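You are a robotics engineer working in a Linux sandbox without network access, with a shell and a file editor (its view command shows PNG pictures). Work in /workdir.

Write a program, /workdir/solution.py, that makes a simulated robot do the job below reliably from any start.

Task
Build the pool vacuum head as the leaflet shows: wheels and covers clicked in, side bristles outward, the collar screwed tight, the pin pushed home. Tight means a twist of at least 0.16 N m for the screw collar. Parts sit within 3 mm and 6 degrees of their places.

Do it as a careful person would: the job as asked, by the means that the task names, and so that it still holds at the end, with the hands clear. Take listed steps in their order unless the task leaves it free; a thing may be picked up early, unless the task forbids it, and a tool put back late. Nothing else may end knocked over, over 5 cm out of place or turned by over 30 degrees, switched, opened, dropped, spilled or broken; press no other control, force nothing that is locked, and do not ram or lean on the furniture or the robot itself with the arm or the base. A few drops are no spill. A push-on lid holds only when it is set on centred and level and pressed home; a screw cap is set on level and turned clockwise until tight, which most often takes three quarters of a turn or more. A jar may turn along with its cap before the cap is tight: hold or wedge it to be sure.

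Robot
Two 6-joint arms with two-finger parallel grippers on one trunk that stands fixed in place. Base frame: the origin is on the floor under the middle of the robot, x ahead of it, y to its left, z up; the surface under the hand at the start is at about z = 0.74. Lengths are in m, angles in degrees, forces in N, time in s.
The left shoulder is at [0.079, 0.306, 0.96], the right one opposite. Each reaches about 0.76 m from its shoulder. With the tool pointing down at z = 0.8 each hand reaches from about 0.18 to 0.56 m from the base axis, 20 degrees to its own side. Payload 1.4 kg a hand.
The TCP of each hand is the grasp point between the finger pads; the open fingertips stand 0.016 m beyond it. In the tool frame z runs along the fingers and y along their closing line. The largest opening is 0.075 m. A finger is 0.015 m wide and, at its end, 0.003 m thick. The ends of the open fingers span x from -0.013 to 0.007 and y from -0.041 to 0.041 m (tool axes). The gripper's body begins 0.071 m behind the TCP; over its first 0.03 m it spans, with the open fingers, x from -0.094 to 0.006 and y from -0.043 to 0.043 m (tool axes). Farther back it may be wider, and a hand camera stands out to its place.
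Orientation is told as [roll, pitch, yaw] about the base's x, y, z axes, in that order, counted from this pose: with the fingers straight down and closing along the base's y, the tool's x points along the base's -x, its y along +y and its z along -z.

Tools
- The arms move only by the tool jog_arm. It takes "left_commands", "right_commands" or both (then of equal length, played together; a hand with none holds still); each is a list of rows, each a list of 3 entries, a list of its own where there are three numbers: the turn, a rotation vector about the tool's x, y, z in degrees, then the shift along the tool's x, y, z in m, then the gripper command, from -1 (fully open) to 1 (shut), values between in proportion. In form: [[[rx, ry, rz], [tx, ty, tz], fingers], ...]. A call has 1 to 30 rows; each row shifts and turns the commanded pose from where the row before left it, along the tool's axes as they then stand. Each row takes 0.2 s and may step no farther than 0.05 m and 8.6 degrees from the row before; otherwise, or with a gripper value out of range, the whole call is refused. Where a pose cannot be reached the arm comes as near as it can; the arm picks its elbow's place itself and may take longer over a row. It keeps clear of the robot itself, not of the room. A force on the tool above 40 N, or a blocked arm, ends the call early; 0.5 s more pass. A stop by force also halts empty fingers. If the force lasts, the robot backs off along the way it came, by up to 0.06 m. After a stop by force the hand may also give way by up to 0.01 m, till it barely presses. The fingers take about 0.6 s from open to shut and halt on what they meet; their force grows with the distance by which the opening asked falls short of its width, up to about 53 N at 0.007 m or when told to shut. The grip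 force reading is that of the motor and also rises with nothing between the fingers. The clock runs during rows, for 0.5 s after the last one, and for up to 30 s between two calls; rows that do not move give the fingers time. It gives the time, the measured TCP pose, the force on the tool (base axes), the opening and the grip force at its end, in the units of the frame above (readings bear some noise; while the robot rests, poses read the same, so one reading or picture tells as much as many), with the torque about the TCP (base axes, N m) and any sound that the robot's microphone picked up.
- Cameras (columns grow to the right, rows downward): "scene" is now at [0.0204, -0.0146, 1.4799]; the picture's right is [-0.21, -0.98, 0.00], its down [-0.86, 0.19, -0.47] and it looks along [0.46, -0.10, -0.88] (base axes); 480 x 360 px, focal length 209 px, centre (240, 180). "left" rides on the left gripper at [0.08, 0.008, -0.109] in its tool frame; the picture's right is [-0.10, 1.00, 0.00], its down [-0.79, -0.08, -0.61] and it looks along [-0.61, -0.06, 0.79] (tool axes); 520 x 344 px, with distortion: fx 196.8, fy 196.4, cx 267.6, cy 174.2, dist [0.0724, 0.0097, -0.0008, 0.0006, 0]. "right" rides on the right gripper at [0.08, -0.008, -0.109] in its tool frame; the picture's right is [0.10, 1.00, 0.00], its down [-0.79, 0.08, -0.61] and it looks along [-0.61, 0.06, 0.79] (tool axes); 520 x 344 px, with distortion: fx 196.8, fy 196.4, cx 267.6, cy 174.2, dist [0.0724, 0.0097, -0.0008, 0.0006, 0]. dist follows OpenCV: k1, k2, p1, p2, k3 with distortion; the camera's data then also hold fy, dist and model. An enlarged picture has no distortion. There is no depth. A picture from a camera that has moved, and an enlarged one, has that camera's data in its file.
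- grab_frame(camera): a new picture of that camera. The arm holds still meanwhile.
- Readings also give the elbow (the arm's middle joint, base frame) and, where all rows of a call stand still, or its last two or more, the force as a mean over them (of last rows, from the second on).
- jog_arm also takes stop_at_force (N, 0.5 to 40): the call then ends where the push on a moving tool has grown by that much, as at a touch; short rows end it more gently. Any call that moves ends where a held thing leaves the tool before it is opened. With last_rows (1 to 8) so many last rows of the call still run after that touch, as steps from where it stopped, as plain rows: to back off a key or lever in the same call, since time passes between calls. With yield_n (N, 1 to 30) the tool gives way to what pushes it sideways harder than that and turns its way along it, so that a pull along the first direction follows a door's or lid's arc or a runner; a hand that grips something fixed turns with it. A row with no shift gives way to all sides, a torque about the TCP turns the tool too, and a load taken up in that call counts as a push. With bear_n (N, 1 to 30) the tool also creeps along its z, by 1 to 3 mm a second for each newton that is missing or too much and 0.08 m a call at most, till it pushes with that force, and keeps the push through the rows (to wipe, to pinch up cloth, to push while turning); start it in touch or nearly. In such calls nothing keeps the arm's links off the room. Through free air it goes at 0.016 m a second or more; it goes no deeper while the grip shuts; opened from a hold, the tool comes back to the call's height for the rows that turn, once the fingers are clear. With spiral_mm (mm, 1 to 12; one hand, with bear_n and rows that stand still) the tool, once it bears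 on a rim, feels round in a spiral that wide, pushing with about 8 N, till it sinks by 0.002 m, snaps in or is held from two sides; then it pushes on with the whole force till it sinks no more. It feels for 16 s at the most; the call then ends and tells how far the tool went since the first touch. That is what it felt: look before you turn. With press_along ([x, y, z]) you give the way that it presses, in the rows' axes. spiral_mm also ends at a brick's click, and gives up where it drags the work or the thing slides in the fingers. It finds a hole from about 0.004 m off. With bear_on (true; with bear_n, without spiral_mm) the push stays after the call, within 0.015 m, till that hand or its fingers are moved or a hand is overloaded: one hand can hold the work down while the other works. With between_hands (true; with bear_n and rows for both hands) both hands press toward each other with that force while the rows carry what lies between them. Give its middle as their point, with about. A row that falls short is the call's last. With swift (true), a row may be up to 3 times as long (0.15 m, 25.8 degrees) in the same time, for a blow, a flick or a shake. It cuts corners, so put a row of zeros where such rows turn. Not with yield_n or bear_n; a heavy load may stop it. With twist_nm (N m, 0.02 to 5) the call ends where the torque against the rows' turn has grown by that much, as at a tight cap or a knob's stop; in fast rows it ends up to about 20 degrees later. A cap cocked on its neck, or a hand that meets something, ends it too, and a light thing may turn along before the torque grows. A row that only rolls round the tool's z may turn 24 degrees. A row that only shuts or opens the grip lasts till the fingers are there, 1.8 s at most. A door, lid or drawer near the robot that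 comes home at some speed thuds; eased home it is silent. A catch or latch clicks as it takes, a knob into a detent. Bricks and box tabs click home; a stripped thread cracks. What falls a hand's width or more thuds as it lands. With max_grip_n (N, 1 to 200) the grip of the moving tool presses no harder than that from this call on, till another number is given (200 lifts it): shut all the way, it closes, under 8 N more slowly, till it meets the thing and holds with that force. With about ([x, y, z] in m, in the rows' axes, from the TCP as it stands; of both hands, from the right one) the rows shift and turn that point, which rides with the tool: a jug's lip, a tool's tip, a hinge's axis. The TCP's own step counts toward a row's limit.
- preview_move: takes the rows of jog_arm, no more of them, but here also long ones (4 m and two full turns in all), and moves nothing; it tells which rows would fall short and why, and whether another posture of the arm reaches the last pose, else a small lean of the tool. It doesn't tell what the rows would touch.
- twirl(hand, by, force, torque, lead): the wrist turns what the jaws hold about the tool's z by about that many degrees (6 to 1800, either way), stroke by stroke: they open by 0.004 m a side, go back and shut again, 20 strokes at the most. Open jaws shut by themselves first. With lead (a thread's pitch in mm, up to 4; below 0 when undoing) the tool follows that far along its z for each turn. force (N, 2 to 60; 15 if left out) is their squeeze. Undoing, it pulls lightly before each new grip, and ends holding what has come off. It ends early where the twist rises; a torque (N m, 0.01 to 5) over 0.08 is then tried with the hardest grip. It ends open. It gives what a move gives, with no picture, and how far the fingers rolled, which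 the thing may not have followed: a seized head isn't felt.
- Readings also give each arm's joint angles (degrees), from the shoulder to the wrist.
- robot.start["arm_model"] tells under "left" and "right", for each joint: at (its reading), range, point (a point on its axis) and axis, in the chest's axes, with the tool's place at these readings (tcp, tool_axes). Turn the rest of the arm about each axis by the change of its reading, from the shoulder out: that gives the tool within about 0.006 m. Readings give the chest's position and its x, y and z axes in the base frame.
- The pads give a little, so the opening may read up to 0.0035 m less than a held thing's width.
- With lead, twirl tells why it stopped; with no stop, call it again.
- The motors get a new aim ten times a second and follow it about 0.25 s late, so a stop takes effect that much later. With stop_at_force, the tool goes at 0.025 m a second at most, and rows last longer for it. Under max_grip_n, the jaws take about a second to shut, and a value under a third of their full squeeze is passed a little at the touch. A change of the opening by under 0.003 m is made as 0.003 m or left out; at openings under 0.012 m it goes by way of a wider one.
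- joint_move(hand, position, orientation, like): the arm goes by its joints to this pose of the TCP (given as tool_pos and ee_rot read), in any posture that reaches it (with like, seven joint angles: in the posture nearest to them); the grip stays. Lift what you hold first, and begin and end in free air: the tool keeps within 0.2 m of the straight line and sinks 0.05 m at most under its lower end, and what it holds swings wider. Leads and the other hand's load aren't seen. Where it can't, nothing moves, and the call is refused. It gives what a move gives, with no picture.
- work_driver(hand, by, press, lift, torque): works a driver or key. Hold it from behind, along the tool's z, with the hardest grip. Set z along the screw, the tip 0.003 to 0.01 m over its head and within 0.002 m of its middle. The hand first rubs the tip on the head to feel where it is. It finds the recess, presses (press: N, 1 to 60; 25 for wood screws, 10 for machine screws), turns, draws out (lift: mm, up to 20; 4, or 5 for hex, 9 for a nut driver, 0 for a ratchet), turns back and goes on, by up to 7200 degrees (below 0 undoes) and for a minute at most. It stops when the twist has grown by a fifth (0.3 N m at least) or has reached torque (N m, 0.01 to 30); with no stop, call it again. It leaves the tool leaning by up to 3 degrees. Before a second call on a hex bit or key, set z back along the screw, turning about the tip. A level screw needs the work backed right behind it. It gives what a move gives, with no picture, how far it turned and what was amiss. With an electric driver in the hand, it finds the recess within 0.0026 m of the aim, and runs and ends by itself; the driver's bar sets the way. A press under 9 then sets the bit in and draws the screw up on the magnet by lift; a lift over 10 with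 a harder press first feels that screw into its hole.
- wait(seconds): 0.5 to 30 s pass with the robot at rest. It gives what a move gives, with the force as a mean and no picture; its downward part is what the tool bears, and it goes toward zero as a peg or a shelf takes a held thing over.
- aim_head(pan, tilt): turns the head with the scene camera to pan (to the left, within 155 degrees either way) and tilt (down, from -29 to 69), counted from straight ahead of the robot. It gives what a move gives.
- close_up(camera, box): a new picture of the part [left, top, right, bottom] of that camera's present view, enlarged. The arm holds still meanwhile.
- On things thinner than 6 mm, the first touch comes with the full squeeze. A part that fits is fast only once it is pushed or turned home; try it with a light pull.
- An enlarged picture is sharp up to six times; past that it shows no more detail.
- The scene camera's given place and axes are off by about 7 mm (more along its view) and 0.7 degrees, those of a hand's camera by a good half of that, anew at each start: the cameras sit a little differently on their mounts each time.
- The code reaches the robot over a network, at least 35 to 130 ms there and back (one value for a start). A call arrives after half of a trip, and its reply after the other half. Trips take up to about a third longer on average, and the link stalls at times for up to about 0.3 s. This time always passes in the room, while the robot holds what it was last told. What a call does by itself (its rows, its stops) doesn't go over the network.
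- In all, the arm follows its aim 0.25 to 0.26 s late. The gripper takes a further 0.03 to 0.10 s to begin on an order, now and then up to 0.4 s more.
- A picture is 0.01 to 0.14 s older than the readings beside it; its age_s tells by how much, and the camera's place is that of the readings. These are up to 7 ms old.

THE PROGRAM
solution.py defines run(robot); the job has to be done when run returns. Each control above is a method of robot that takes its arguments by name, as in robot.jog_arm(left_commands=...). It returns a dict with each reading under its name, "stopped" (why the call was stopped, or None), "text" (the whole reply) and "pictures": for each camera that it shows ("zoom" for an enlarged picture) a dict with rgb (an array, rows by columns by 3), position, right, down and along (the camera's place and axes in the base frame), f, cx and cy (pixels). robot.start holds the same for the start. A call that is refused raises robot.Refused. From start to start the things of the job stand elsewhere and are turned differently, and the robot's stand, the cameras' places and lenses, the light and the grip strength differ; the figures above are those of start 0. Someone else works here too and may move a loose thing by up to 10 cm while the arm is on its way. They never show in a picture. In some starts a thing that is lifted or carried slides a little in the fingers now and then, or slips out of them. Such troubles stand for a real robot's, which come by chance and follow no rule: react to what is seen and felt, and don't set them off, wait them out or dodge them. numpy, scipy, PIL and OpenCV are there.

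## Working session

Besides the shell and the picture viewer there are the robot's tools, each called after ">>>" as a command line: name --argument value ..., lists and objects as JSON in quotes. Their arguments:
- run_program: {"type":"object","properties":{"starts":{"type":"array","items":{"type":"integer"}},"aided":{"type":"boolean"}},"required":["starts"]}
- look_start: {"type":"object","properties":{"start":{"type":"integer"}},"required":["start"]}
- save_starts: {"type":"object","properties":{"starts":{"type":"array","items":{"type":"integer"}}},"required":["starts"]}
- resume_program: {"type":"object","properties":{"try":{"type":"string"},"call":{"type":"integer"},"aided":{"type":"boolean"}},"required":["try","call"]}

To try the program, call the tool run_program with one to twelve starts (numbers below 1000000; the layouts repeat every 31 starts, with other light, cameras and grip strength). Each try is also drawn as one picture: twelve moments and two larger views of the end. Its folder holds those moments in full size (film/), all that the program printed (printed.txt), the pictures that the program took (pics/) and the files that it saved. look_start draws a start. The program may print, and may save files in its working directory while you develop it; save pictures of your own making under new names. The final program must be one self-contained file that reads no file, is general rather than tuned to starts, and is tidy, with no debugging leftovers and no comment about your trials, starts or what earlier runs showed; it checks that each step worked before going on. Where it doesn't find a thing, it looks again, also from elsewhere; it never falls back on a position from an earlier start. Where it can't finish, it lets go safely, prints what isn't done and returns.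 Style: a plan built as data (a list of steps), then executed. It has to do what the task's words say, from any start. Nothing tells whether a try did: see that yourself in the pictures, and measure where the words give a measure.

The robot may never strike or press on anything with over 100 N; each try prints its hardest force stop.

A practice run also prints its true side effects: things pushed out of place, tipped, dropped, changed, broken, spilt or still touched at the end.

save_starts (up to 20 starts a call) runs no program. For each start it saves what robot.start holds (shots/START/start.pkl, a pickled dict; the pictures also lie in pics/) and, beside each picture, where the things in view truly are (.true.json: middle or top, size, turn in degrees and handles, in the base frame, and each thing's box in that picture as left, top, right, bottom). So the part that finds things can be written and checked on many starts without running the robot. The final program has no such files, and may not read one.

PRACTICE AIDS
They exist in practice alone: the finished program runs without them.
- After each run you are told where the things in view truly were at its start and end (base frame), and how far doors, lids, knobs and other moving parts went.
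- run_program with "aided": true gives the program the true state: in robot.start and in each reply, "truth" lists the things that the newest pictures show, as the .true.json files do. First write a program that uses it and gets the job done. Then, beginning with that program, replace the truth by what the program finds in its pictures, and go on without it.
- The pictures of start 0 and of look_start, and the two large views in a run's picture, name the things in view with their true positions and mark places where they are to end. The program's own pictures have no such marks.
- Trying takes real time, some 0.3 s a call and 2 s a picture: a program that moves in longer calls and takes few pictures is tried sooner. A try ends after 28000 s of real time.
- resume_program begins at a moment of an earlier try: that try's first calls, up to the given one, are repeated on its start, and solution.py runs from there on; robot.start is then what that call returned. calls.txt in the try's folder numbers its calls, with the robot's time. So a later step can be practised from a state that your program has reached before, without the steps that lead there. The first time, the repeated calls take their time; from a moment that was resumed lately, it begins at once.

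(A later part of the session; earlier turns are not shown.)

>>> run_program --starts '[31,32,33,35,37,38,40,42,44,49]'

```text
start 31: the program ran to its end; ended at 2635 s after 1710 calls; force stops 0; side effects: none; picture: runs/017_start31/film.png
truly, at the start (base frame, m): vacuum head deck middle [0.346, -0.141, 0.771], turned -90.0 degrees; ballast weight middle [0.545, 0.374, 0.748], turned 38.0 degrees; ballast weight middle [0.346, 0.299, 0.748], turned -3.0 degrees; ballast weight middle [0.477, 0.248, 0.748], turned -17.0 degrees; ballast weight middle [0.377, 0.389, 0.748], turned -115.0 degrees; side brush middle [0.387, -0.488, 0.752], turned -52.0 degrees; side brush middle [0.546, -0.484, 0.752], turned -46.0 degrees; slip ring middle [0.488, 0.009, 0.756], turned -107.0 degrees; hose swivel middle [0.563, 0.091, 0.769], turned 89.0 degrees; pole fork middle [0.5, -0.336, 0.802], turned -109.0 degrees; vacuum wheel middle [0.205, 0.05, 0.76], turned 114.0 degrees; weight cover middle [0.432, -0.62, 0.748], turned 76.0 degrees; vacuum wheel middle [0.465, 0.351, 0.76], turned -73.0 degrees; weight cover middle [0.231, -0.479, 0.748], turned 1.0 degrees; vacuum wheel middle [0.632, 0.242, 0.76], turned -27.0 degrees; weight cover middle [0.218, -0.334, 0.748], turned 130.0 degrees
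truly, at the end (base frame, m): vacuum head deck middle [0.346, -0.128, 0.771], turned -89.0 degrees; ballast weight middle [0.38, -0.051, 0.764], turned -89.0 degrees; ballast weight middle [0.309, -0.052, 0.764], turned -89.0 degrees; ballast weight middle [0.384, -0.205, 0.764], turned -89.0 degrees; ballast weight middle [0.311, -0.206, 0.764], turned 91.0 degrees; side brush middle [0.387, -0.488, 0.752], turned -52.0 degrees; side brush middle [0.547, -0.485, 0.752], turned -45.0 degrees; slip ring middle [0.346, -0.128, 0.792], turned 169.0 degrees; hose swivel middle [0.346, -0.127, 0.824], turned -158.0 degrees; pole fork middle [0.4, -0.126, 0.818], turned -89.0 degrees; fork pin middle [0.401, -0.135, 0.79], turned -89.0 degrees; vacuum wheel middle [0.205, 0.05, 0.76], turned 114.0 degrees; weight cover middle [0.432, -0.62, 0.748], turned 76.0 degrees; vacuum wheel middle [0.463, 0.431, 0.76], turned -156.0 degrees; weight cover middle [0.231, -0.479, 0.748], turned 1.0 degrees; vacuum wheel middle [0.632, 0.242, 0.76], turned -27.0 degrees
FAILED fit the swivel Trouble('the swivel does not go home')

start 32: the program ran to its end; ended at 987 s after 612 calls; force stops 0; side effects: none; picture: runs/017_start32/film.png
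truly, at the start (base frame, m): vacuum head deck middle [0.381, -0.106, 0.771], turned -90.0 degrees; ballast weight middle [0.278, 0.285, 0.748], turned -24.0 degrees; ballast weight middle [0.387, 0.45, 0.748], turned -81.0 degrees; ballast weight middle [0.335, 0.357, 0.748], turned -68.0 degrees; ballast weight middle [0.626, 0.396, 0.748], turned -109.0 degrees; side brush middle [0.3, -0.452, 0.752], turned -93.0 degrees; side brush middle [0.479, -0.367, 0.752], turned 149.0 degrees; slip ring middle [0.525, 0.025, 0.756], turned -108.0 degrees; hose swivel middle [0.549, -0.109, 0.769], turned -87.0 degrees; pole fork middle [0.561, -0.296, 0.802], turned -109.0 degrees; fork pin middle [0.569, -0.375, 0.748], turned 80.0 degrees; vacuum wheel middle [0.307, 0.095, 0.76], turned 167.0 degrees; weight cover middle [0.269, -0.364, 0.748], turned 57.0 degrees; vacuum wheel middle [0.254, 0.2, 0.76], turned 100.0 degrees; weight cover middle [0.264, -0.571, 0.748], turned 134.0 degrees; vacuum wheel middle [0.591, 0.152, 0.76], turned -34.0 degrees
truly, at the end (base frame, m): vacuum head deck middle [0.38, -0.105, 0.771], turned -90.0 degrees; ballast weight middle [0.344, -0.028, 0.764], turned -90.0 degrees; ballast weight middle [0.345, -0.182, 0.764], turned 90.0 degrees; ballast weight middle [0.416, -0.029, 0.764], turned 90.0 degrees; ballast weight middle [0.416, -0.183, 0.764], turned 91.0 degrees; side brush middle [0.3, -0.452, 0.752], turned -93.0 degrees; side brush middle [0.479, -0.367, 0.752], turned 149.0 degrees; slip ring middle [0.38, -0.106, 0.792], turned -61.0 degrees; hose swivel middle [0.38, -0.106, 0.824], turned -57.0 degrees; pole fork middle [0.434, -0.105, 0.818], turned -90.0 degrees; fork pin middle [0.569, -0.375, 0.748],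 turned 80.0 degrees; vacuum wheel middle [0.307, 0.095, 0.76], turned 167.0 degrees; weight cover middle [0.269, -0.364, 0.748], turned 57.0 degrees; vacuum wheel middle [0.254, 0.2, 0.76], turned 100.0 degrees; weight cover middle [0.264, -0.571, 0.748], turned 134.0 degrees; vacuum wheel middle [0.591, 0.152, 0.76], turned -34.0 degrees
FAILED fit the collar Trouble('neither hand gets at it')
FAILED fit the pin Trouble('the pin is out of reach')

start 33: the program ran to its end; ended at 1231 s after 812 calls; force stops 0; side effects: none; picture: runs/017_start33/film.png
truly, at the start (base frame, m): vacuum head deck middle [0.346, -0.071, 0.771], turned -90.0 degrees; ballast weight middle [0.584, 0.265, 0.748], turned 121.0 degrees; ballast weight middle [0.32, 0.473, 0.748], turned -127.0 degrees; ballast weight middle [0.539, 0.38, 0.748], turned 68.0 degrees; ballast weight middle [0.268, 0.358, 0.748], turned 47.0 degrees; side brush middle [0.243, -0.505, 0.752], turned 28.0 degrees; side brush middle [0.429, -0.388, 0.752], turned -74.0 degrees; slip ring middle [0.52, 0.076, 0.756], turned -86.0 degrees; hose swivel middle [0.462, -0.308, 0.769], turned 166.0 degrees; pole fork middle [0.49, -0.239, 0.802], turned -92.0 degrees; fork pin middle [0.268, -0.318, 0.748], turned -120.0 degrees; vacuum wheel middle [0.435, 0.118, 0.757], turned 174.0 degrees; weight cover middle [0.592, -0.356, 0.748], turned -43.0 degrees; vacuum wheel middle [0.524, 0.194, 0.76], turned -147.0 degrees; weight cover middle [0.338, -0.418, 0.748], turned 49.0 degrees; vacuum wheel middle [0.396, 0.386, 0.76], turned -111.0 degrees
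truly, at the end (base frame, m): vacuum head deck middle [0.346, -0.07, 0.771], turned -90.0 degrees; ballast weight middle [0.381, 0.007, 0.764], turned 90.0 degrees; ballast weight middle [0.309, -0.147, 0.764], turned 90.0 degrees; ballast weight middle [0.381, -0.147, 0.764], turned -90.0 degrees; ballast weight middle [0.31, 0.007, 0.764], turned -90.0 degrees; side brush middle [0.243, -0.505, 0.752], turned 28.0 degrees; side brush middle [0.429, -0.388, 0.752], turned -74.0 degrees; slip ring middle [0.346, -0.07, 0.792], turned 141.0 degrees; hose swivel middle [0.345, -0.07, 0.824], turned 7.0 degrees; pole fork middle [0.399, -0.07, 0.818], turned -90.0 degrees; fork pin middle [0.4, -0.078, 0.79], turned -90.0 degrees; vacuum wheel middle [0.435, 0.118, 0.757], turned 174.0 degrees; weight cover middle [0.592, -0.356, 0.748], turned -43.0 degrees; vacuum wheel middle [0.524, 0.194, 0.76], turned -147.0 degrees; weight cover middle [0.338, -0.418, 0.748], turned 49.0 degrees; vacuum wheel middle [0.338, 0.314, 0.757], turned 157.0 degrees
FAILED fit the ring Trouble('neither hand gets at it')
FAILED fit the collar Trouble('neither hand gets at it')

start 35: the program ran to its end; ended at 2677 s after 1759 calls; force stops 0; side effects: none; picture: runs/017_start35/film.png
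truly, at the start (base frame, m): vacuum head deck middle [0.452, -0.035, 0.771], turned -90.0 degrees; ballast weight middle [0.399, 0.461, 0.748], turned -92.0 degrees; ballast weight middle [0.33, 0.288, 0.748], turned -152.0 degrees; ballast weight middle [0.324, 0.167, 0.748], turned -18.0 degrees; ballast weight middle [0.351, 0.38, 0.748], turned 21.0 degrees; side brush middle [0.68, -0.354, 0.752], turned -11.0 degrees; side brush middle [0.482, -0.381, 0.752], turned 147.0 degrees; slip ring middle [0.606, 0.099, 0.756], turned -108.0 degrees; hose swivel middle [0.628, 0.007, 0.769], turned -58.0 degrees; pole fork middle [0.585, -0.216, 0.802], turned -61.0 degrees; fork pin middle [0.549, -0.292, 0.748], turned 163.0 degrees; vacuum wheel middle [0.507, 0.339, 0.76], turned -141.0 degrees; weight cover middle [0.436, -0.462, 0.748], turned -88.0 degrees; vacuum wheel middle [0.581, 0.36, 0.76], turned 54.0 degrees; weight cover middle [0.545, -0.457, 0.748], turned 39.0 degrees; vacuum wheel middle [0.674, 0.283, 0.76], turned 51.0 degrees
truly, at the end (base frame, m): vacuum head deck middle [0.451, -0.03, 0.771], turned -89.0 degrees; ballast weight middle [0.486, 0.046, 0.764], turned 90.0 degrees; ballast weight middle [0.414, 0.046, 0.764], turned 91.0 degrees; ballast weight middle [0.488, -0.108, 0.764], turned -90.0 degrees; ballast weight middle [0.415, -0.108, 0.764], turned -89.0 degrees; side brush middle [0.68, -0.354, 0.752], turned -11.0 degrees; side brush middle [0.482, -0.381, 0.752], turned 147.0 degrees; slip ring middle [0.298, 0.077, 0.742], turned 161.0 degrees; hose swivel middle [0.451, -0.031, 0.819], turned -130.0 degrees; pole fork middle [0.582, -0.031, 0.768], turned -88.0 degrees; fork pin middle [0.577, -0.065, 0.748],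 turned -173.0 degrees; vacuum wheel middle [0.507, 0.339, 0.76], turned -141.0 degrees; weight cover middle [0.436, -0.462, 0.748], turned -88.0 degrees; vacuum wheel middle [0.581, 0.36, 0.76], turned 54.0 degrees; weight cover middle [0.545, -0.457, 0.748], turned 39.0 degrees; vacuum wheel middle [0.672, 0.314, 0.76], turned 8.0 degrees
FAILED fit the ring Trouble('there is no place within reach for it')
FAILED fit the collar Lost('no collar is in sight')
FAILED fit the pin Lost('the pin is not in its seat')

start 37: the program ran to its end; ended at 1775 s after 1150 calls; force stops 0; side effects: none; picture: runs/017_start37/film.png
truly, at the start (base frame, m): vacuum head deck middle [0.381, 0.106, 0.771], turned -90.0 degrees; ballast weight middle [0.608, 0.43, 0.748], turned 26.0 degrees; ballast weight middle [0.31, 0.528, 0.748], turned -80.0 degrees; ballast weight middle [0.247, 0.317, 0.748], turned 143.0 degrees; ballast weight middle [0.349, 0.6, 0.748], turned -174.0 degrees; side brush middle [0.297, -0.322, 0.752], turned -80.0 degrees; side brush middle [0.488, -0.364, 0.752], turned -48.0 degrees; slip ring middle [0.537, 0.244, 0.756], turned -86.0 degrees; hose swivel middle [0.557, 0.146, 0.769], turned -100.0 degrees; pole fork middle [0.538, -0.053, 0.802], turned -70.0 degrees; fork pin middle [0.241, -0.117, 0.748], turned 125.0 degrees; vacuum wheel middle [0.272, 0.437, 0.76], turned 147.0 degrees; weight cover middle [0.576, -0.154, 0.748], turned 124.0 degrees; vacuum wheel middle [0.376, 0.376, 0.766], turned -90.0 degrees; weight cover middle [0.492, -0.12, 0.748], turned -55.0 degrees; weight cover middle [0.475, -0.222, 0.748], turned -97.0 degrees
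truly, at the end (base frame, m): vacuum head deck middle [0.381, 0.108, 0.771], turned -90.0 degrees; ballast weight middle [0.416, 0.185, 0.764], turned -90.0 degrees; ballast weight middle [0.345, 0.031, 0.764], turned 90.0 degrees; ballast weight middle [0.344, 0.182, 0.767], turned -89.0 degrees; ballast weight middle [0.417, 0.031, 0.764], turned 90.0 degrees; side brush middle [0.297, -0.322, 0.752], turned -80.0 degrees; side brush middle [0.488, -0.364, 0.752], turned -48.0 degrees; slip ring middle [0.381, 0.108, 0.792], turned 139.0 degrees; hose swivel middle [0.38, 0.108, 0.824], turned 65.0 degrees; pole fork middle [0.42, 0.108, 0.829], turned -90.0 degrees; fork pin middle [0.244, 0.083, 0.748], turned -90.0 degrees; vacuum wheel middle [0.272, 0.437, 0.76], turned 147.0 degrees; weight cover middle [0.576, -0.154, 0.748], turned 124.0 degrees; vacuum wheel middle [0.376, 0.376, 0.766], turned -90.0 degrees; weight cover middle [0.492, -0.12, 0.748], turned -55.0 degrees; vacuum wheel middle [0.394, 0.673, 0.76], turned -134.0 degrees
FAILED fit the collar Trouble('neither hand gets at it')
FAILED fit the pin Lost('the deck is not where it was')

start 38: the program ran to its end; ended at 1128 s after 664 calls; force stops 0; side effects: none; picture: runs/017_start38/film.png
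truly, at the start (base frame, m): vacuum head deck middle [0.416, 0.0, 0.771], turned -90.0 degrees; ballast weight middle [0.357, 0.492, 0.748], turned -22.0 degrees; ballast weight middle [0.332, 0.403, 0.748], turned 109.0 degrees; ballast weight middle [0.598, 0.339, 0.748], turned -48.0 degrees; ballast weight middle [0.653, 0.263, 0.748], turned -147.0 degrees; side brush middle [0.37, -0.452, 0.752], turned 48.0 degrees; side brush middle [0.347, -0.243, 0.752], turned -125.0 degrees; slip ring middle [0.566, 0.139, 0.756], turned -86.0 degrees; hose swivel middle [0.606, -0.254, 0.769], turned -130.0 degrees; pole fork middle [0.553, -0.185, 0.802], turned -96.0 degrees; vacuum wheel middle [0.425, 0.328, 0.757], turned -104.0 degrees; weight cover middle [0.394, -0.368, 0.748], turned -76.0 degrees; vacuum wheel middle [0.511, 0.193, 0.76], turned 154.0 degrees; weight cover middle [0.575, -0.337, 0.748], turned 56.0 degrees; vacuum wheel middle [0.475, 0.445, 0.76], turned 79.0 degrees; weight cover middle [0.5, -0.42, 0.748], turned 29.0 degrees
truly, at the end (base frame, m): vacuum head deck middle [0.415, 0.002, 0.771], turned -90.0 degrees; ballast weight middle [0.378, -0.075, 0.764], turned -90.0 degrees; ballast weight middle [0.379, 0.079, 0.764], turned -90.0 degrees; ballast weight middle [0.45, -0.075, 0.764], turned -90.0 degrees; ballast weight middle [0.451, 0.079, 0.764], turned 90.0 degrees; side brush middle [0.415, 0.178, 0.768], turned 90.0 degrees; side brush middle [0.414, -0.173, 0.768], turned -90.0 degrees; slip ring middle [0.566, 0.139, 0.756], turned -86.0 degrees; hose swivel middle [0.606, -0.254, 0.769], turned -130.0 degrees; pole fork middle [0.553, -0.185, 0.802], turned -96.0 degrees; fork pin middle [0.624, -0.425, 0.748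], turned 149.0 degrees; vacuum wheel middle [0.425, 0.328, 0.757], turned -104.0 degrees; weight cover middle [0.379, 0.079, 0.769], turned 90.0 degrees; vacuum wheel middle [0.451, -0.132, 0.761], turned -90.0 degrees; weight cover middle [0.451, -0.075, 0.769], turned 90.0 degrees; vacuum wheel middle [0.475, 0.445, 0.76], turned 79.0 degrees

start 40: the program ran to its end; ended at 1255 s after 763 calls; force stops 0; side effects: none; picture: runs/017_start40/film.png
truly, at the start (base frame, m): vacuum head deck middle [0.381, 0.035, 0.771], turned -90.0 degrees; ballast weight middle [0.246, 0.447, 0.748], turned -12.0 degrees; ballast weight middle [0.377, 0.479, 0.748], turned -139.0 degrees; ballast weight middle [0.64, 0.457, 0.748], turned -1.0 degrees; ballast weight middle [0.426, 0.57, 0.748], turned -1.0 degrees; side brush middle [0.27, -0.208, 0.752], turned 61.0 degrees; side brush middle [0.632, -0.26, 0.752], turned -157.0 degrees; slip ring middle [0.525, 0.17, 0.756], turned -73.0 degrees; hose swivel middle [0.516, -0.244, 0.769], turned -175.0 degrees; pole fork middle [0.534, -0.156, 0.802], turned -92.0 degrees; vacuum wheel middle [0.254, 0.234, 0.76], turned -126.0 degrees; weight cover middle [0.371, -0.333, 0.748], turned 17.0 degrees; vacuum wheel middle [0.576, 0.259, 0.76], turned -154.0 degrees; weight cover middle [0.468, -0.357, 0.748], turned 51.0 degrees; vacuum wheel middle [0.542, 0.407, 0.76], turned -106.0 degrees; vacuum wheel middle [0.565, 0.516, 0.76], turned -70.0 degrees
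truly, at the end (base frame, m): vacuum head deck middle [0.379, 0.038, 0.771], turned -90.0 degrees; ballast weight middle [0.344, 0.115, 0.764], turned -90.0 degrees; ballast weight middle [0.343, -0.039, 0.764], turned 90.0 degrees; ballast weight middle [0.415, 0.115, 0.764], turned -90.0 degrees; ballast weight middle [0.415, -0.039, 0.764], turned -90.0 degrees; side brush middle [0.38, 0.214, 0.768], turned 90.0 degrees; side brush middle [0.379, -0.137, 0.768], turned -90.0 degrees; slip ring middle [0.525, 0.17, 0.756], turned -73.0 degrees; hose swivel middle [0.516, -0.244, 0.769], turned -175.0 degrees; pole fork middle [0.534, -0.156, 0.802], turned -92.0 degrees; fork pin middle [0.547, -0.348, 0.748], turned -45.0 degrees; vacuum wheel middle [0.415, -0.096, 0.761], turned -90.0 degrees; weight cover middle [0.343, 0.115, 0.769], turned 90.0 degrees; vacuum wheel middle [0.576, 0.259, 0.76], turned -154.0 degrees; weight cover middle [0.343, -0.039, 0.769], turned 90.0 degrees; vacuum wheel middle [0.343, -0.096, 0.761], turned -90.0 degrees

start 42: the program ran to its end; ended at 1320 s after 772 calls; force stops 0; side effects: none; picture: runs/017_start42/film.png
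truly, at the start (base frame, m): vacuum head deck middle [0.381, 0.035, 0.771], turned -90.0 degrees; ballast weight middle [0.232, 0.342, 0.748], turned 77.0 degrees; ballast weight middle [0.442, 0.509, 0.748], turned 68.0 degrees; ballast weight middle [0.606, 0.385, 0.748], turned -147.0 degrees; ballast weight middle [0.546, 0.423, 0.748], turned -111.0 degrees; side brush middle [0.269, -0.372, 0.752], turned -97.0 degrees; side brush middle [0.456, -0.365, 0.752], turned 139.0 degrees; slip ring middle [0.538, 0.177, 0.756], turned -80.0 degrees; hose swivel middle [0.48, 0.052, 0.769], turned -99.0 degrees; pole fork middle [0.544, -0.155, 0.802], turned -106.0 degrees; fork pin middle [0.642, -0.281, 0.748], turned -147.0 degrees; vacuum wheel middle [0.291, 0.384, 0.76], turned 124.0 degrees; weight cover middle [0.28, -0.176, 0.748], turned -59.0 degrees; vacuum wheel middle [0.614, 0.286, 0.76], turned 76.0 degrees; weight cover middle [0.333, -0.255, 0.748], turned -1.0 degrees; vacuum wheel middle [0.269, 0.483, 0.76], turned 64.0 degrees
truly, at the end (base frame, m): vacuum head deck middle [0.38, 0.039, 0.771], turned -90.0 degrees; ballast weight middle [0.344, 0.117, 0.764], turned -91.0 degrees; ballast weight middle [0.343, -0.037, 0.764], turned -90.0 degrees; ballast weight middle [0.416, 0.117, 0.764], turned -90.0 degrees; ballast weight middle [0.415, -0.038, 0.764], turned 89.0 degrees; side brush middle [0.381, 0.215, 0.768], turned 89.0 degrees; side brush middle [0.378, -0.136, 0.768], turned -91.0 degrees; slip ring middle [0.538, 0.177, 0.756], turned -80.0 degrees; hose swivel middle [0.48, 0.052, 0.769], turned -99.0 degrees; pole fork middle [0.544, -0.155, 0.802], turned -106.0 degrees; fork pin middle [0.642, -0.281, 0.748], turned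 -147.0 degrees; vacuum wheel middle [0.415, -0.095, 0.761], turned 90.0 degrees; weight cover middle [0.344, 0.117, 0.769], turned 89.0 degrees; vacuum wheel middle [0.614, 0.286, 0.76], turned 76.0 degrees; weight cover middle [0.416, 0.116, 0.769], turned 90.0 degrees; vacuum wheel middle [0.343, -0.094, 0.761], turned 90.0 degrees

start 44: the program ran to its end; ended at 2241 s after 1356 calls; force stops 0; side effects: none; picture: runs/017_start44/film.png
truly, at the start (base frame, m): vacuum head deck middle [0.346, 0.0, 0.771], turned -90.0 degrees; ballast weight middle [0.389, 0.338, 0.748], turned 8.0 degrees; ballast weight middle [0.316, 0.453, 0.748], turned -61.0 degrees; ballast weight middle [0.614, 0.289, 0.748], turned -42.0 degrees; ballast weight middle [0.555, 0.432, 0.748], turned 41.0 degrees; side brush middle [0.59, -0.488, 0.752], turned -91.0 degrees; side brush middle [0.354, -0.559, 0.752], turned -129.0 degrees; slip ring middle [0.495, 0.14, 0.756], turned -88.0 degrees; hose swivel middle [0.536, 0.066, 0.769], turned -97.0 degrees; pole fork middle [0.474, -0.183, 0.802], turned -104.0 degrees; fork pin middle [0.361, -0.444, 0.748], turned 15.0 degrees; vacuum wheel middle [0.456, 0.424, 0.76], turned 164.0 degrees; weight cover middle [0.426, -0.274, 0.748], turned -4.0 degrees; vacuum wheel middle [0.216, 0.425, 0.76], turned 139.0 degrees; weight cover middle [0.268, -0.463, 0.748], turned 164.0 degrees; vacuum wheel middle [0.442, 0.208, 0.76], turned -140.0 degrees
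truly, at the end (base frame, m): vacuum head deck middle [0.346, 0.002, 0.771], turned -90.0 degrees; ballast weight middle [0.31, -0.075, 0.764], turned -90.0 degrees; ballast weight middle [0.382, -0.075, 0.764], turned 90.0 degrees; ballast weight middle [0.382, 0.079, 0.764], turned -90.0 degrees; ballast weight middle [0.31, 0.079, 0.764], turned -90.0 degrees; side brush middle [0.59, -0.488, 0.752], turned -91.0 degrees; side brush middle [0.354, -0.559, 0.752], turned -129.0 degrees; slip ring middle [0.347, 0.001, 0.792], turned 138.0 degrees; hose swivel middle [0.346, 0.001, 0.824], turned -125.0 degrees; pole fork middle [0.4, 0.002, 0.818], turned -90.0 degrees; fork pin middle [0.4, -0.006, 0.79], turned -90.0 degrees; vacuum wheel middle [0.456, 0.424, 0.76], turned 164.0 degrees; weight cover middle [0.426, -0.274, 0.748], turned -4.0 degrees; vacuum wheel middle [0.216, 0.425, 0.76], turned 139.0 degrees; weight cover middle [0.268, -0.463, 0.748], turned 164.0 degrees; vacuum wheel middle [0.442, 0.208, 0.76], turned -140.0 degrees

start 49: the program ran to its end; ended at 1712 s after 1071 calls; force stops 0; side effects: none; picture: runs/017_start49/film.png
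truly, at the start (base frame, m): vacuum head deck middle [0.381, 0.035, 0.771], turned -90.0 degrees; ballast weight middle [0.249, 0.349, 0.748], turned -132.0 degrees; ballast weight middle [0.629, 0.345, 0.748], turned -169.0 degrees; ballast weight middle [0.539, 0.555, 0.748], turned -158.0 degrees; ballast weight middle [0.369, 0.507, 0.748], turned -128.0 degrees; side brush middle [0.368, -0.34, 0.752], turned -111.0 degrees; side brush middle [0.334, -0.421, 0.752], turned 28.0 degrees; slip ring middle [0.53, 0.183, 0.756], turned -101.0 degrees; hose swivel middle [0.583, 0.268, 0.769], turned 122.0 degrees; pole fork middle [0.528, -0.144, 0.802], turned -67.0 degrees; fork pin middle [0.262, -0.205, 0.748], turned -116.0 degrees; vacuum wheel middle [0.342, 0.427, 0.76], turned 84.0 degrees; weight cover middle [0.573, -0.202, 0.748], turned -28.0 degrees; vacuum wheel middle [0.263, 0.235, 0.76], turned -122.0 degrees; weight cover middle [0.271, -0.315, 0.748], turned -99.0 degrees; vacuum wheel middle [0.488, 0.252, 0.76], turned 127.0 degrees
truly, at the end (base frame, m): vacuum head deck middle [0.378, 0.04, 0.771], turned -90.0 degrees; ballast weight middle [0.343, 0.117, 0.764], turned -91.0 degrees; ballast weight middle [0.414, -0.037, 0.764], turned 90.0 degrees; ballast weight middle [0.342, -0.037, 0.764], turned 90.0 degrees; side brush middle [0.368, -0.34, 0.752], turned -111.0 degrees; side brush middle [0.236, 0.176, 0.752], turned 89.0 degrees; slip ring middle [0.53, 0.183, 0.756], turned -101.0 degrees; hose swivel middle [0.583, 0.268, 0.769], turned 122.0 degrees; pole fork middle [0.528, -0.144, 0.802], turned -67.0 degrees; fork pin middle [0.262, -0.205, 0.748], turned -116.0 degrees; vacuum wheel middle [0.342, -0.093, 0.761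], turned 91.0 degrees; weight cover middle [0.414, -0.037, 0.769], turned 90.0 degrees; vacuum wheel middle [0.263, 0.235, 0.76], turned -122.0 degrees; weight cover middle [0.415, 0.117, 0.769], turned -90.0 degrees; vacuum wheel middle [0.414, -0.094, 0.761], turned 90.0 degrees; weight cover middle [0.342, -0.037, 0.769], turned -90.0 degrees
FAILED fit the brush no. 1 Halted('left hand out of reach, approached as far as the arm can')
FAILED fit the brush no. 2 Halted('left hand out of reach, approached as far as the arm can')
```

```bash
cd /workdir; for s in 31 32 33 35 37 38 40 42 44 49; do echo "== $s"; grep -E "claim|STEP|TROUBLE|STOPPED|Traceback" runs/017_start$s/log.txt | sed -E 's/ +/ /g; s/STEP ([0-9]+) .* real/S\1 real/' | cut -c1-110 | tr '\n' ';' | cut -c1-1900; echo; done
```

```text
== 31
 0 0 claim 7; 0 0 S0 real 0 cpu 1; 102 225 S5 real 356 cpu 42; 134 278 S6 real 453 cpu 46; 190 358 S7 real 627 cpu 51; 220 400 S8 real 711 cpu 55; 235 424 STOPPED stopped in row 10 (left hand): the held thing left the tool; the commanded pose is now the me; 236 425 TROUBLE Halted('stopped in row 10 (left hand): the held thing left the tool; the commanded pose is no; 378 633 TROUBLE Trouble('the weight does not go in'); 415 684 S15 real 1404 cpu 86; 462 745 TROUBLE Trouble('neither hand gets at it'); 466 750 TROUBLE Trouble('neither hand gets at it'); 470 754 S16 real 1574 cpu 93; 577 908 TROUBLE Trouble('the swivel does not go home'); 638 987 TROUBLE Trouble('the swivel does not go home'); 697 1062 TROUBLE Trouble('the swivel does not go home'); 701 1074 S17 real 2453 cpu 111; 738 1134 TROUBLE Trouble('neither hand gets at it'); 742 1138 TROUBLE Trouble('neither hand gets at it'); 746 1142 S18 real 2588 cpu 117; 930 1522 STOPPED stopped in row 8 (right hand): the torque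 grew by the amount asked; the commanded pose is no; 936 1529 S19 real 3517 cpu 142;1250 1945 S20 real 4435 cpu 153;1447 2237 TROUBLE Trouble('the pin does not go in');1619 2481 TROUBLE Trouble('the pin does not go in');1674 2564 S21 real 5571 cpu 174;1707 2623 S22 real 5719 cpu 176;

== 32
 0 0 claim 9; 0 0 S0 real 0 cpu 1; 102 227 S5 real 325 cpu 41; 136 281 S6 real 421 cpu 45; 194 372 S7 real 581 cpu 50; 232 432 S8 real 688 cpu 53; 364 615 TROUBLE Trouble('the weight does not go in'); 404 671 S15 real 1224 cpu 65; 448 732 S16 real 1353 cpu 69; 481 786 S17 real 1507 cpu 74; 518 842 TROUBLE Trouble('neither hand gets at it'); 522 846 TROUBLE Trouble('neither hand gets at it'); 526 850 TROUBLE Trouble('neither hand gets at it'); 531 869 S19 real 1700 cpu 80; 603 965 S20 real 1992 cpu 86; 603 965 TROUBLE Trouble('the pin is out of reach'); 605 970 TROUBLE Trouble('the pin is out of reach'); 607 973 TROUBLE Trouble('the pin is out of reach'); 611 985 S22 real 2017 cpu 87;

== 33
 0 0 claim 2; 0 0 S0 real 0 cpu 1; 101 223 S5 real 336 cpu 39; 133 270 S6 real 426 cpu 43; 167 325 S7 real 527 cpu 47; 207 385 S8 real 646 cpu 51; 242 432 S15 real 742 cpu 54; 282 486 TROUBLE Trouble('neither hand gets at it'); 286 490 TROUBLE Trouble('neither hand gets at it'); 290 494 TROUBLE Trouble('neither hand gets at it'); 294 506 S16 real 885 cpu 60; 345 577 S17 real 1066 cpu 66; 380 623 TROUBLE Trouble('neither hand gets at it'); 384 628 TROUBLE Trouble('neither hand gets at it'); 388 632 TROUBLE Trouble('neither hand gets at it'); 392 644 S19 real 1227 cpu 72; 687 1028 S20 real 2443 cpu 86; 776 1164 S21 real 2723 cpu 92; 809 1219 S22 real 2873 cpu 94;

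== 35
 0 0 claim 0; 0 0 S0 real 0 cpu 1; 100 216 S5 real 334 cpu 44; 168 317 S6 real 512 cpu 49; 229 421 S7 real 691 cpu 54; 263 474 S8 real 784 cpu 57; 295 519 S15 real 871 cpu 60; 315 546 TROUBLE Trouble('there is no place within reach for it'); 316 550 TROUBLE Trouble('there is no place within reach for it'); 317 552 TROUBLE Trouble('there is no place within reach for it'); 318 555 S16 real 937 cpu 63; 393 672 S17 real 1194 cpu 69; 427 741 STOPPED stopped in row 16 (right hand): the held thing left the tool; the commanded pose is now the m; 428 741 TROUBLE Halted('stopped in row 16 (right hand): the held thing left the tool; the commanded pose is n; 482 855 TROUBLE Lost('no collar is in sight'); 537 970 TROUBLE Lost('no collar is in sight'); 541 982 S19 real 1740 cpu 121; 935 1507 S20 real 3037 cpu 136;1237 1928 TROUBLE Trouble('the pin does not go in');1536 2363 TROUBLE Trouble('the pin does not go in');1754 2664 TROUBLE Lost('the pin is not in its seat');1758 2675 S22 real 5167 cpu 163;

== 37
 0 0 claim 5; 0 0 S0 real 0 cpu 1; 99 224 S5 real 346 cpu 43; 129 267 S6 real 424 cpu 46; 162 322 S7 real 512 cpu 49; 209 392 S8 real 665 cpu 54; 239 435 S15 real 746 cpu 57; 272 480 S16 real 833 cpu 61; 359 599 TROUBLE Trouble('the swivel does not go home'); 379 622 S17 real 1205 cpu 71; 442 720 TROUBLE Trouble('neither hand gets at it'); 446 725 TROUBLE Trouble('neither hand gets at it'); 450 729 TROUBLE Trouble('neither hand gets at it'); 454 742 S19 real 1515 cpu 79; 552 875 S20 real 1923 cpu 86; 796 1233 TROUBLE Trouble('the pin does not go in');1023 1564 TROUBLE Lost('the deck is not where it was');1138 1742 TROUBLE Lost('the deck is not where it was');1149 1774 S22 real 3673 cpu 126;

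== 38
 0 0 claim 1; 0 0 S0 real 0 cpu 1; 96 215 S1 real 333 cpu 41; 138 280 S2 real 472 cpu 46; 190 362 S5 real 643 cpu 51; 224 411 S6 real 744 cpu 56; 230 422 TROUBLE Lost('the weight is not where it was'); 278 505 S7 real 922 cpu 78; 315 563 S8 real 1046 cpu 84; 348 617 S9 real 1156 cpu 89; 387 682 S10 real 1302 cpu 93; 457 802 S11 real 1595 cpu 98; 507 879 S12 real 1777 cpu 103; 554 948 S13 real 1953 cpu 107; 621 1058 S14 real 2202 cpu 114; 662 1120 S22 real 2345 cpu 117;

== 40
 0 0 claim 8; 0 0 S0 real 0 cpu 1; 106 245 S1 real 363 cpu 43; 152 312 S2 real 505 cpu 47; 210 393 S5 real 684 cpu 51; 257 457 S6 real 820 cpu 57; 326 556 S7 real 1030 cpu 65; 384 648 S8 real 1217 cpu 71; 419 696 S9 real 1326 cpu 74; 458 758 S10 real 1504 cpu 79; 502 823 S11 real 1666 cpu 82; 550 888 S12 real 1836 cpu 86; 610 978 S13 real 2031 cpu 92; 693 1141 S14 real 2324 cpu 101; 700 1158 TROUBLE Trouble('the brush is out of reach'); 761 1247 S22 real 2516 cpu 108;

== 42
 0 0 claim 6; 0 0 S0 real 0 cpu 1; 108 244 S1 real 377 cpu 41; 149 308 S2 real 498 cpu 45; 193 373 S5 real 648 cpu 49; 244 447 S6 real 795 cpu 54; 257 470 STOPPED stopped in row 7 (left hand): the held thing left the tool; the commanded pose is now the mea; 258 471 TROUBLE Halted('stopped in row 7 (left hand): the held thing left the tool; the commanded pose is now; 304 544 S7 real 993 cpu 75; 349 620 S8 real 1154 cpu 79; 403 703 S9 real 1318 cpu 84; 467 820 S10 real 1591 cpu 90; 527 932 S11 real 1845 cpu 96; 575 1006 S12 real 2006 cpu 99; 624 1077 S13 real 2160 cpu 103; 733 1256 S14 real 2536 cpu 110; 770 1311 S22 real 2639 cpu 113;

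== 44
 0 0 claim 4; 0 0 S0 real 0 cpu 1; 104 241 S5 real 379 cpu 44; 136 290 S6 real 467 cpu 48; 169 345 S7 real 574 cpu 51; 205 401 S8 real 679 cpu 54; 259 480 S15 real 827 cpu 59; 292 530 TROUBLE Trouble('neither hand gets at it'); 296 534 S16 real 948 cpu 64; 336 598 S17 real 1087 cpu 68; 380 668 TROUBLE Trouble('neither hand gets at it'); 384 673 S18 real 1281 cpu 74; 416 744 STOPPED stopped in row 22 (right hand): the torque grew by the amount asked; the commanded pose is no; 471 864 STOPPED stopped in row 22 (right hand): the torque grew by the amount asked; the commanded pose is no; 519 966 STOPPED stopped in row 26 (right hand): the torque grew by the amount asked; the commanded pose is no; 567 1067 STOPPED stopped in row 12 (right hand): the torque grew by the amount asked; the commanded pose is n; 573 1074 S19 real 2579 cpu 102; 650 1180 S20 real 2799 cpu 107; 915 1580 TROUBLE Trouble('the pin does not go in');1185 1976 TROUBLE Trouble('the pin does not go in');1319 2172 S21 real 5071 cpu 131;1353 2229 S22 real 5213 cpu 133;

== 49
 0 0 claim 3; 0 0 S0 real 0 cpu 1; 104 237 S1 real 339 cpu 40; 157 315 S2 real 491 cpu 44; 198 371 S5 real 616 cpu 48; 240 429 S6 real 732 cpu 53; 290 497 S7 real 869 cpu 58; 322 545 S8 real 974 cpu 61; 340 576 STOPPED stopped in row 7 (left hand): the held thing left the tool; the commanded pose is now the mea; 341 576 TROUBLE Halted('stopped in row 7 (left hand): the held thing left the tool; the commanded pose is now; 392 662 S9 real 1192 cpu 82; 421 730 TROUBLE Halted('left hand out of reach, approached as far as the arm can'); 464 788 S10 real 1473 cpu 89; 494 859 TROUBLE Halted('left hand out of reach, approached as far as the arm can'); 543 926 S11 real 1772 cpu 95; 624 1048 S12 real 2050 cpu 101; 682 1135 S13 real 2235 cpu 107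; 998 1570 TROUBLE Trouble('the brush does not go in');1015 1602 TROUBLE Halted('left hand out of reach, approached as far as the arm can');1028 1630 TROUBLE Halted('left hand out of reach, approached as far as the arm can');1033 1644 S14 real 3255 cpu 128;1043 1662 TROUBLE Halted('left hand out of reach, approached as far as the arm can');1053 1678 TROUBLE Halted('left hand out of reach, approached as far as the arm can');1065 1696 TROUBLE Halted('left hand out of reach, approached as far as the arm can');1070 1710 S22 real 3326 cpu 131;
```

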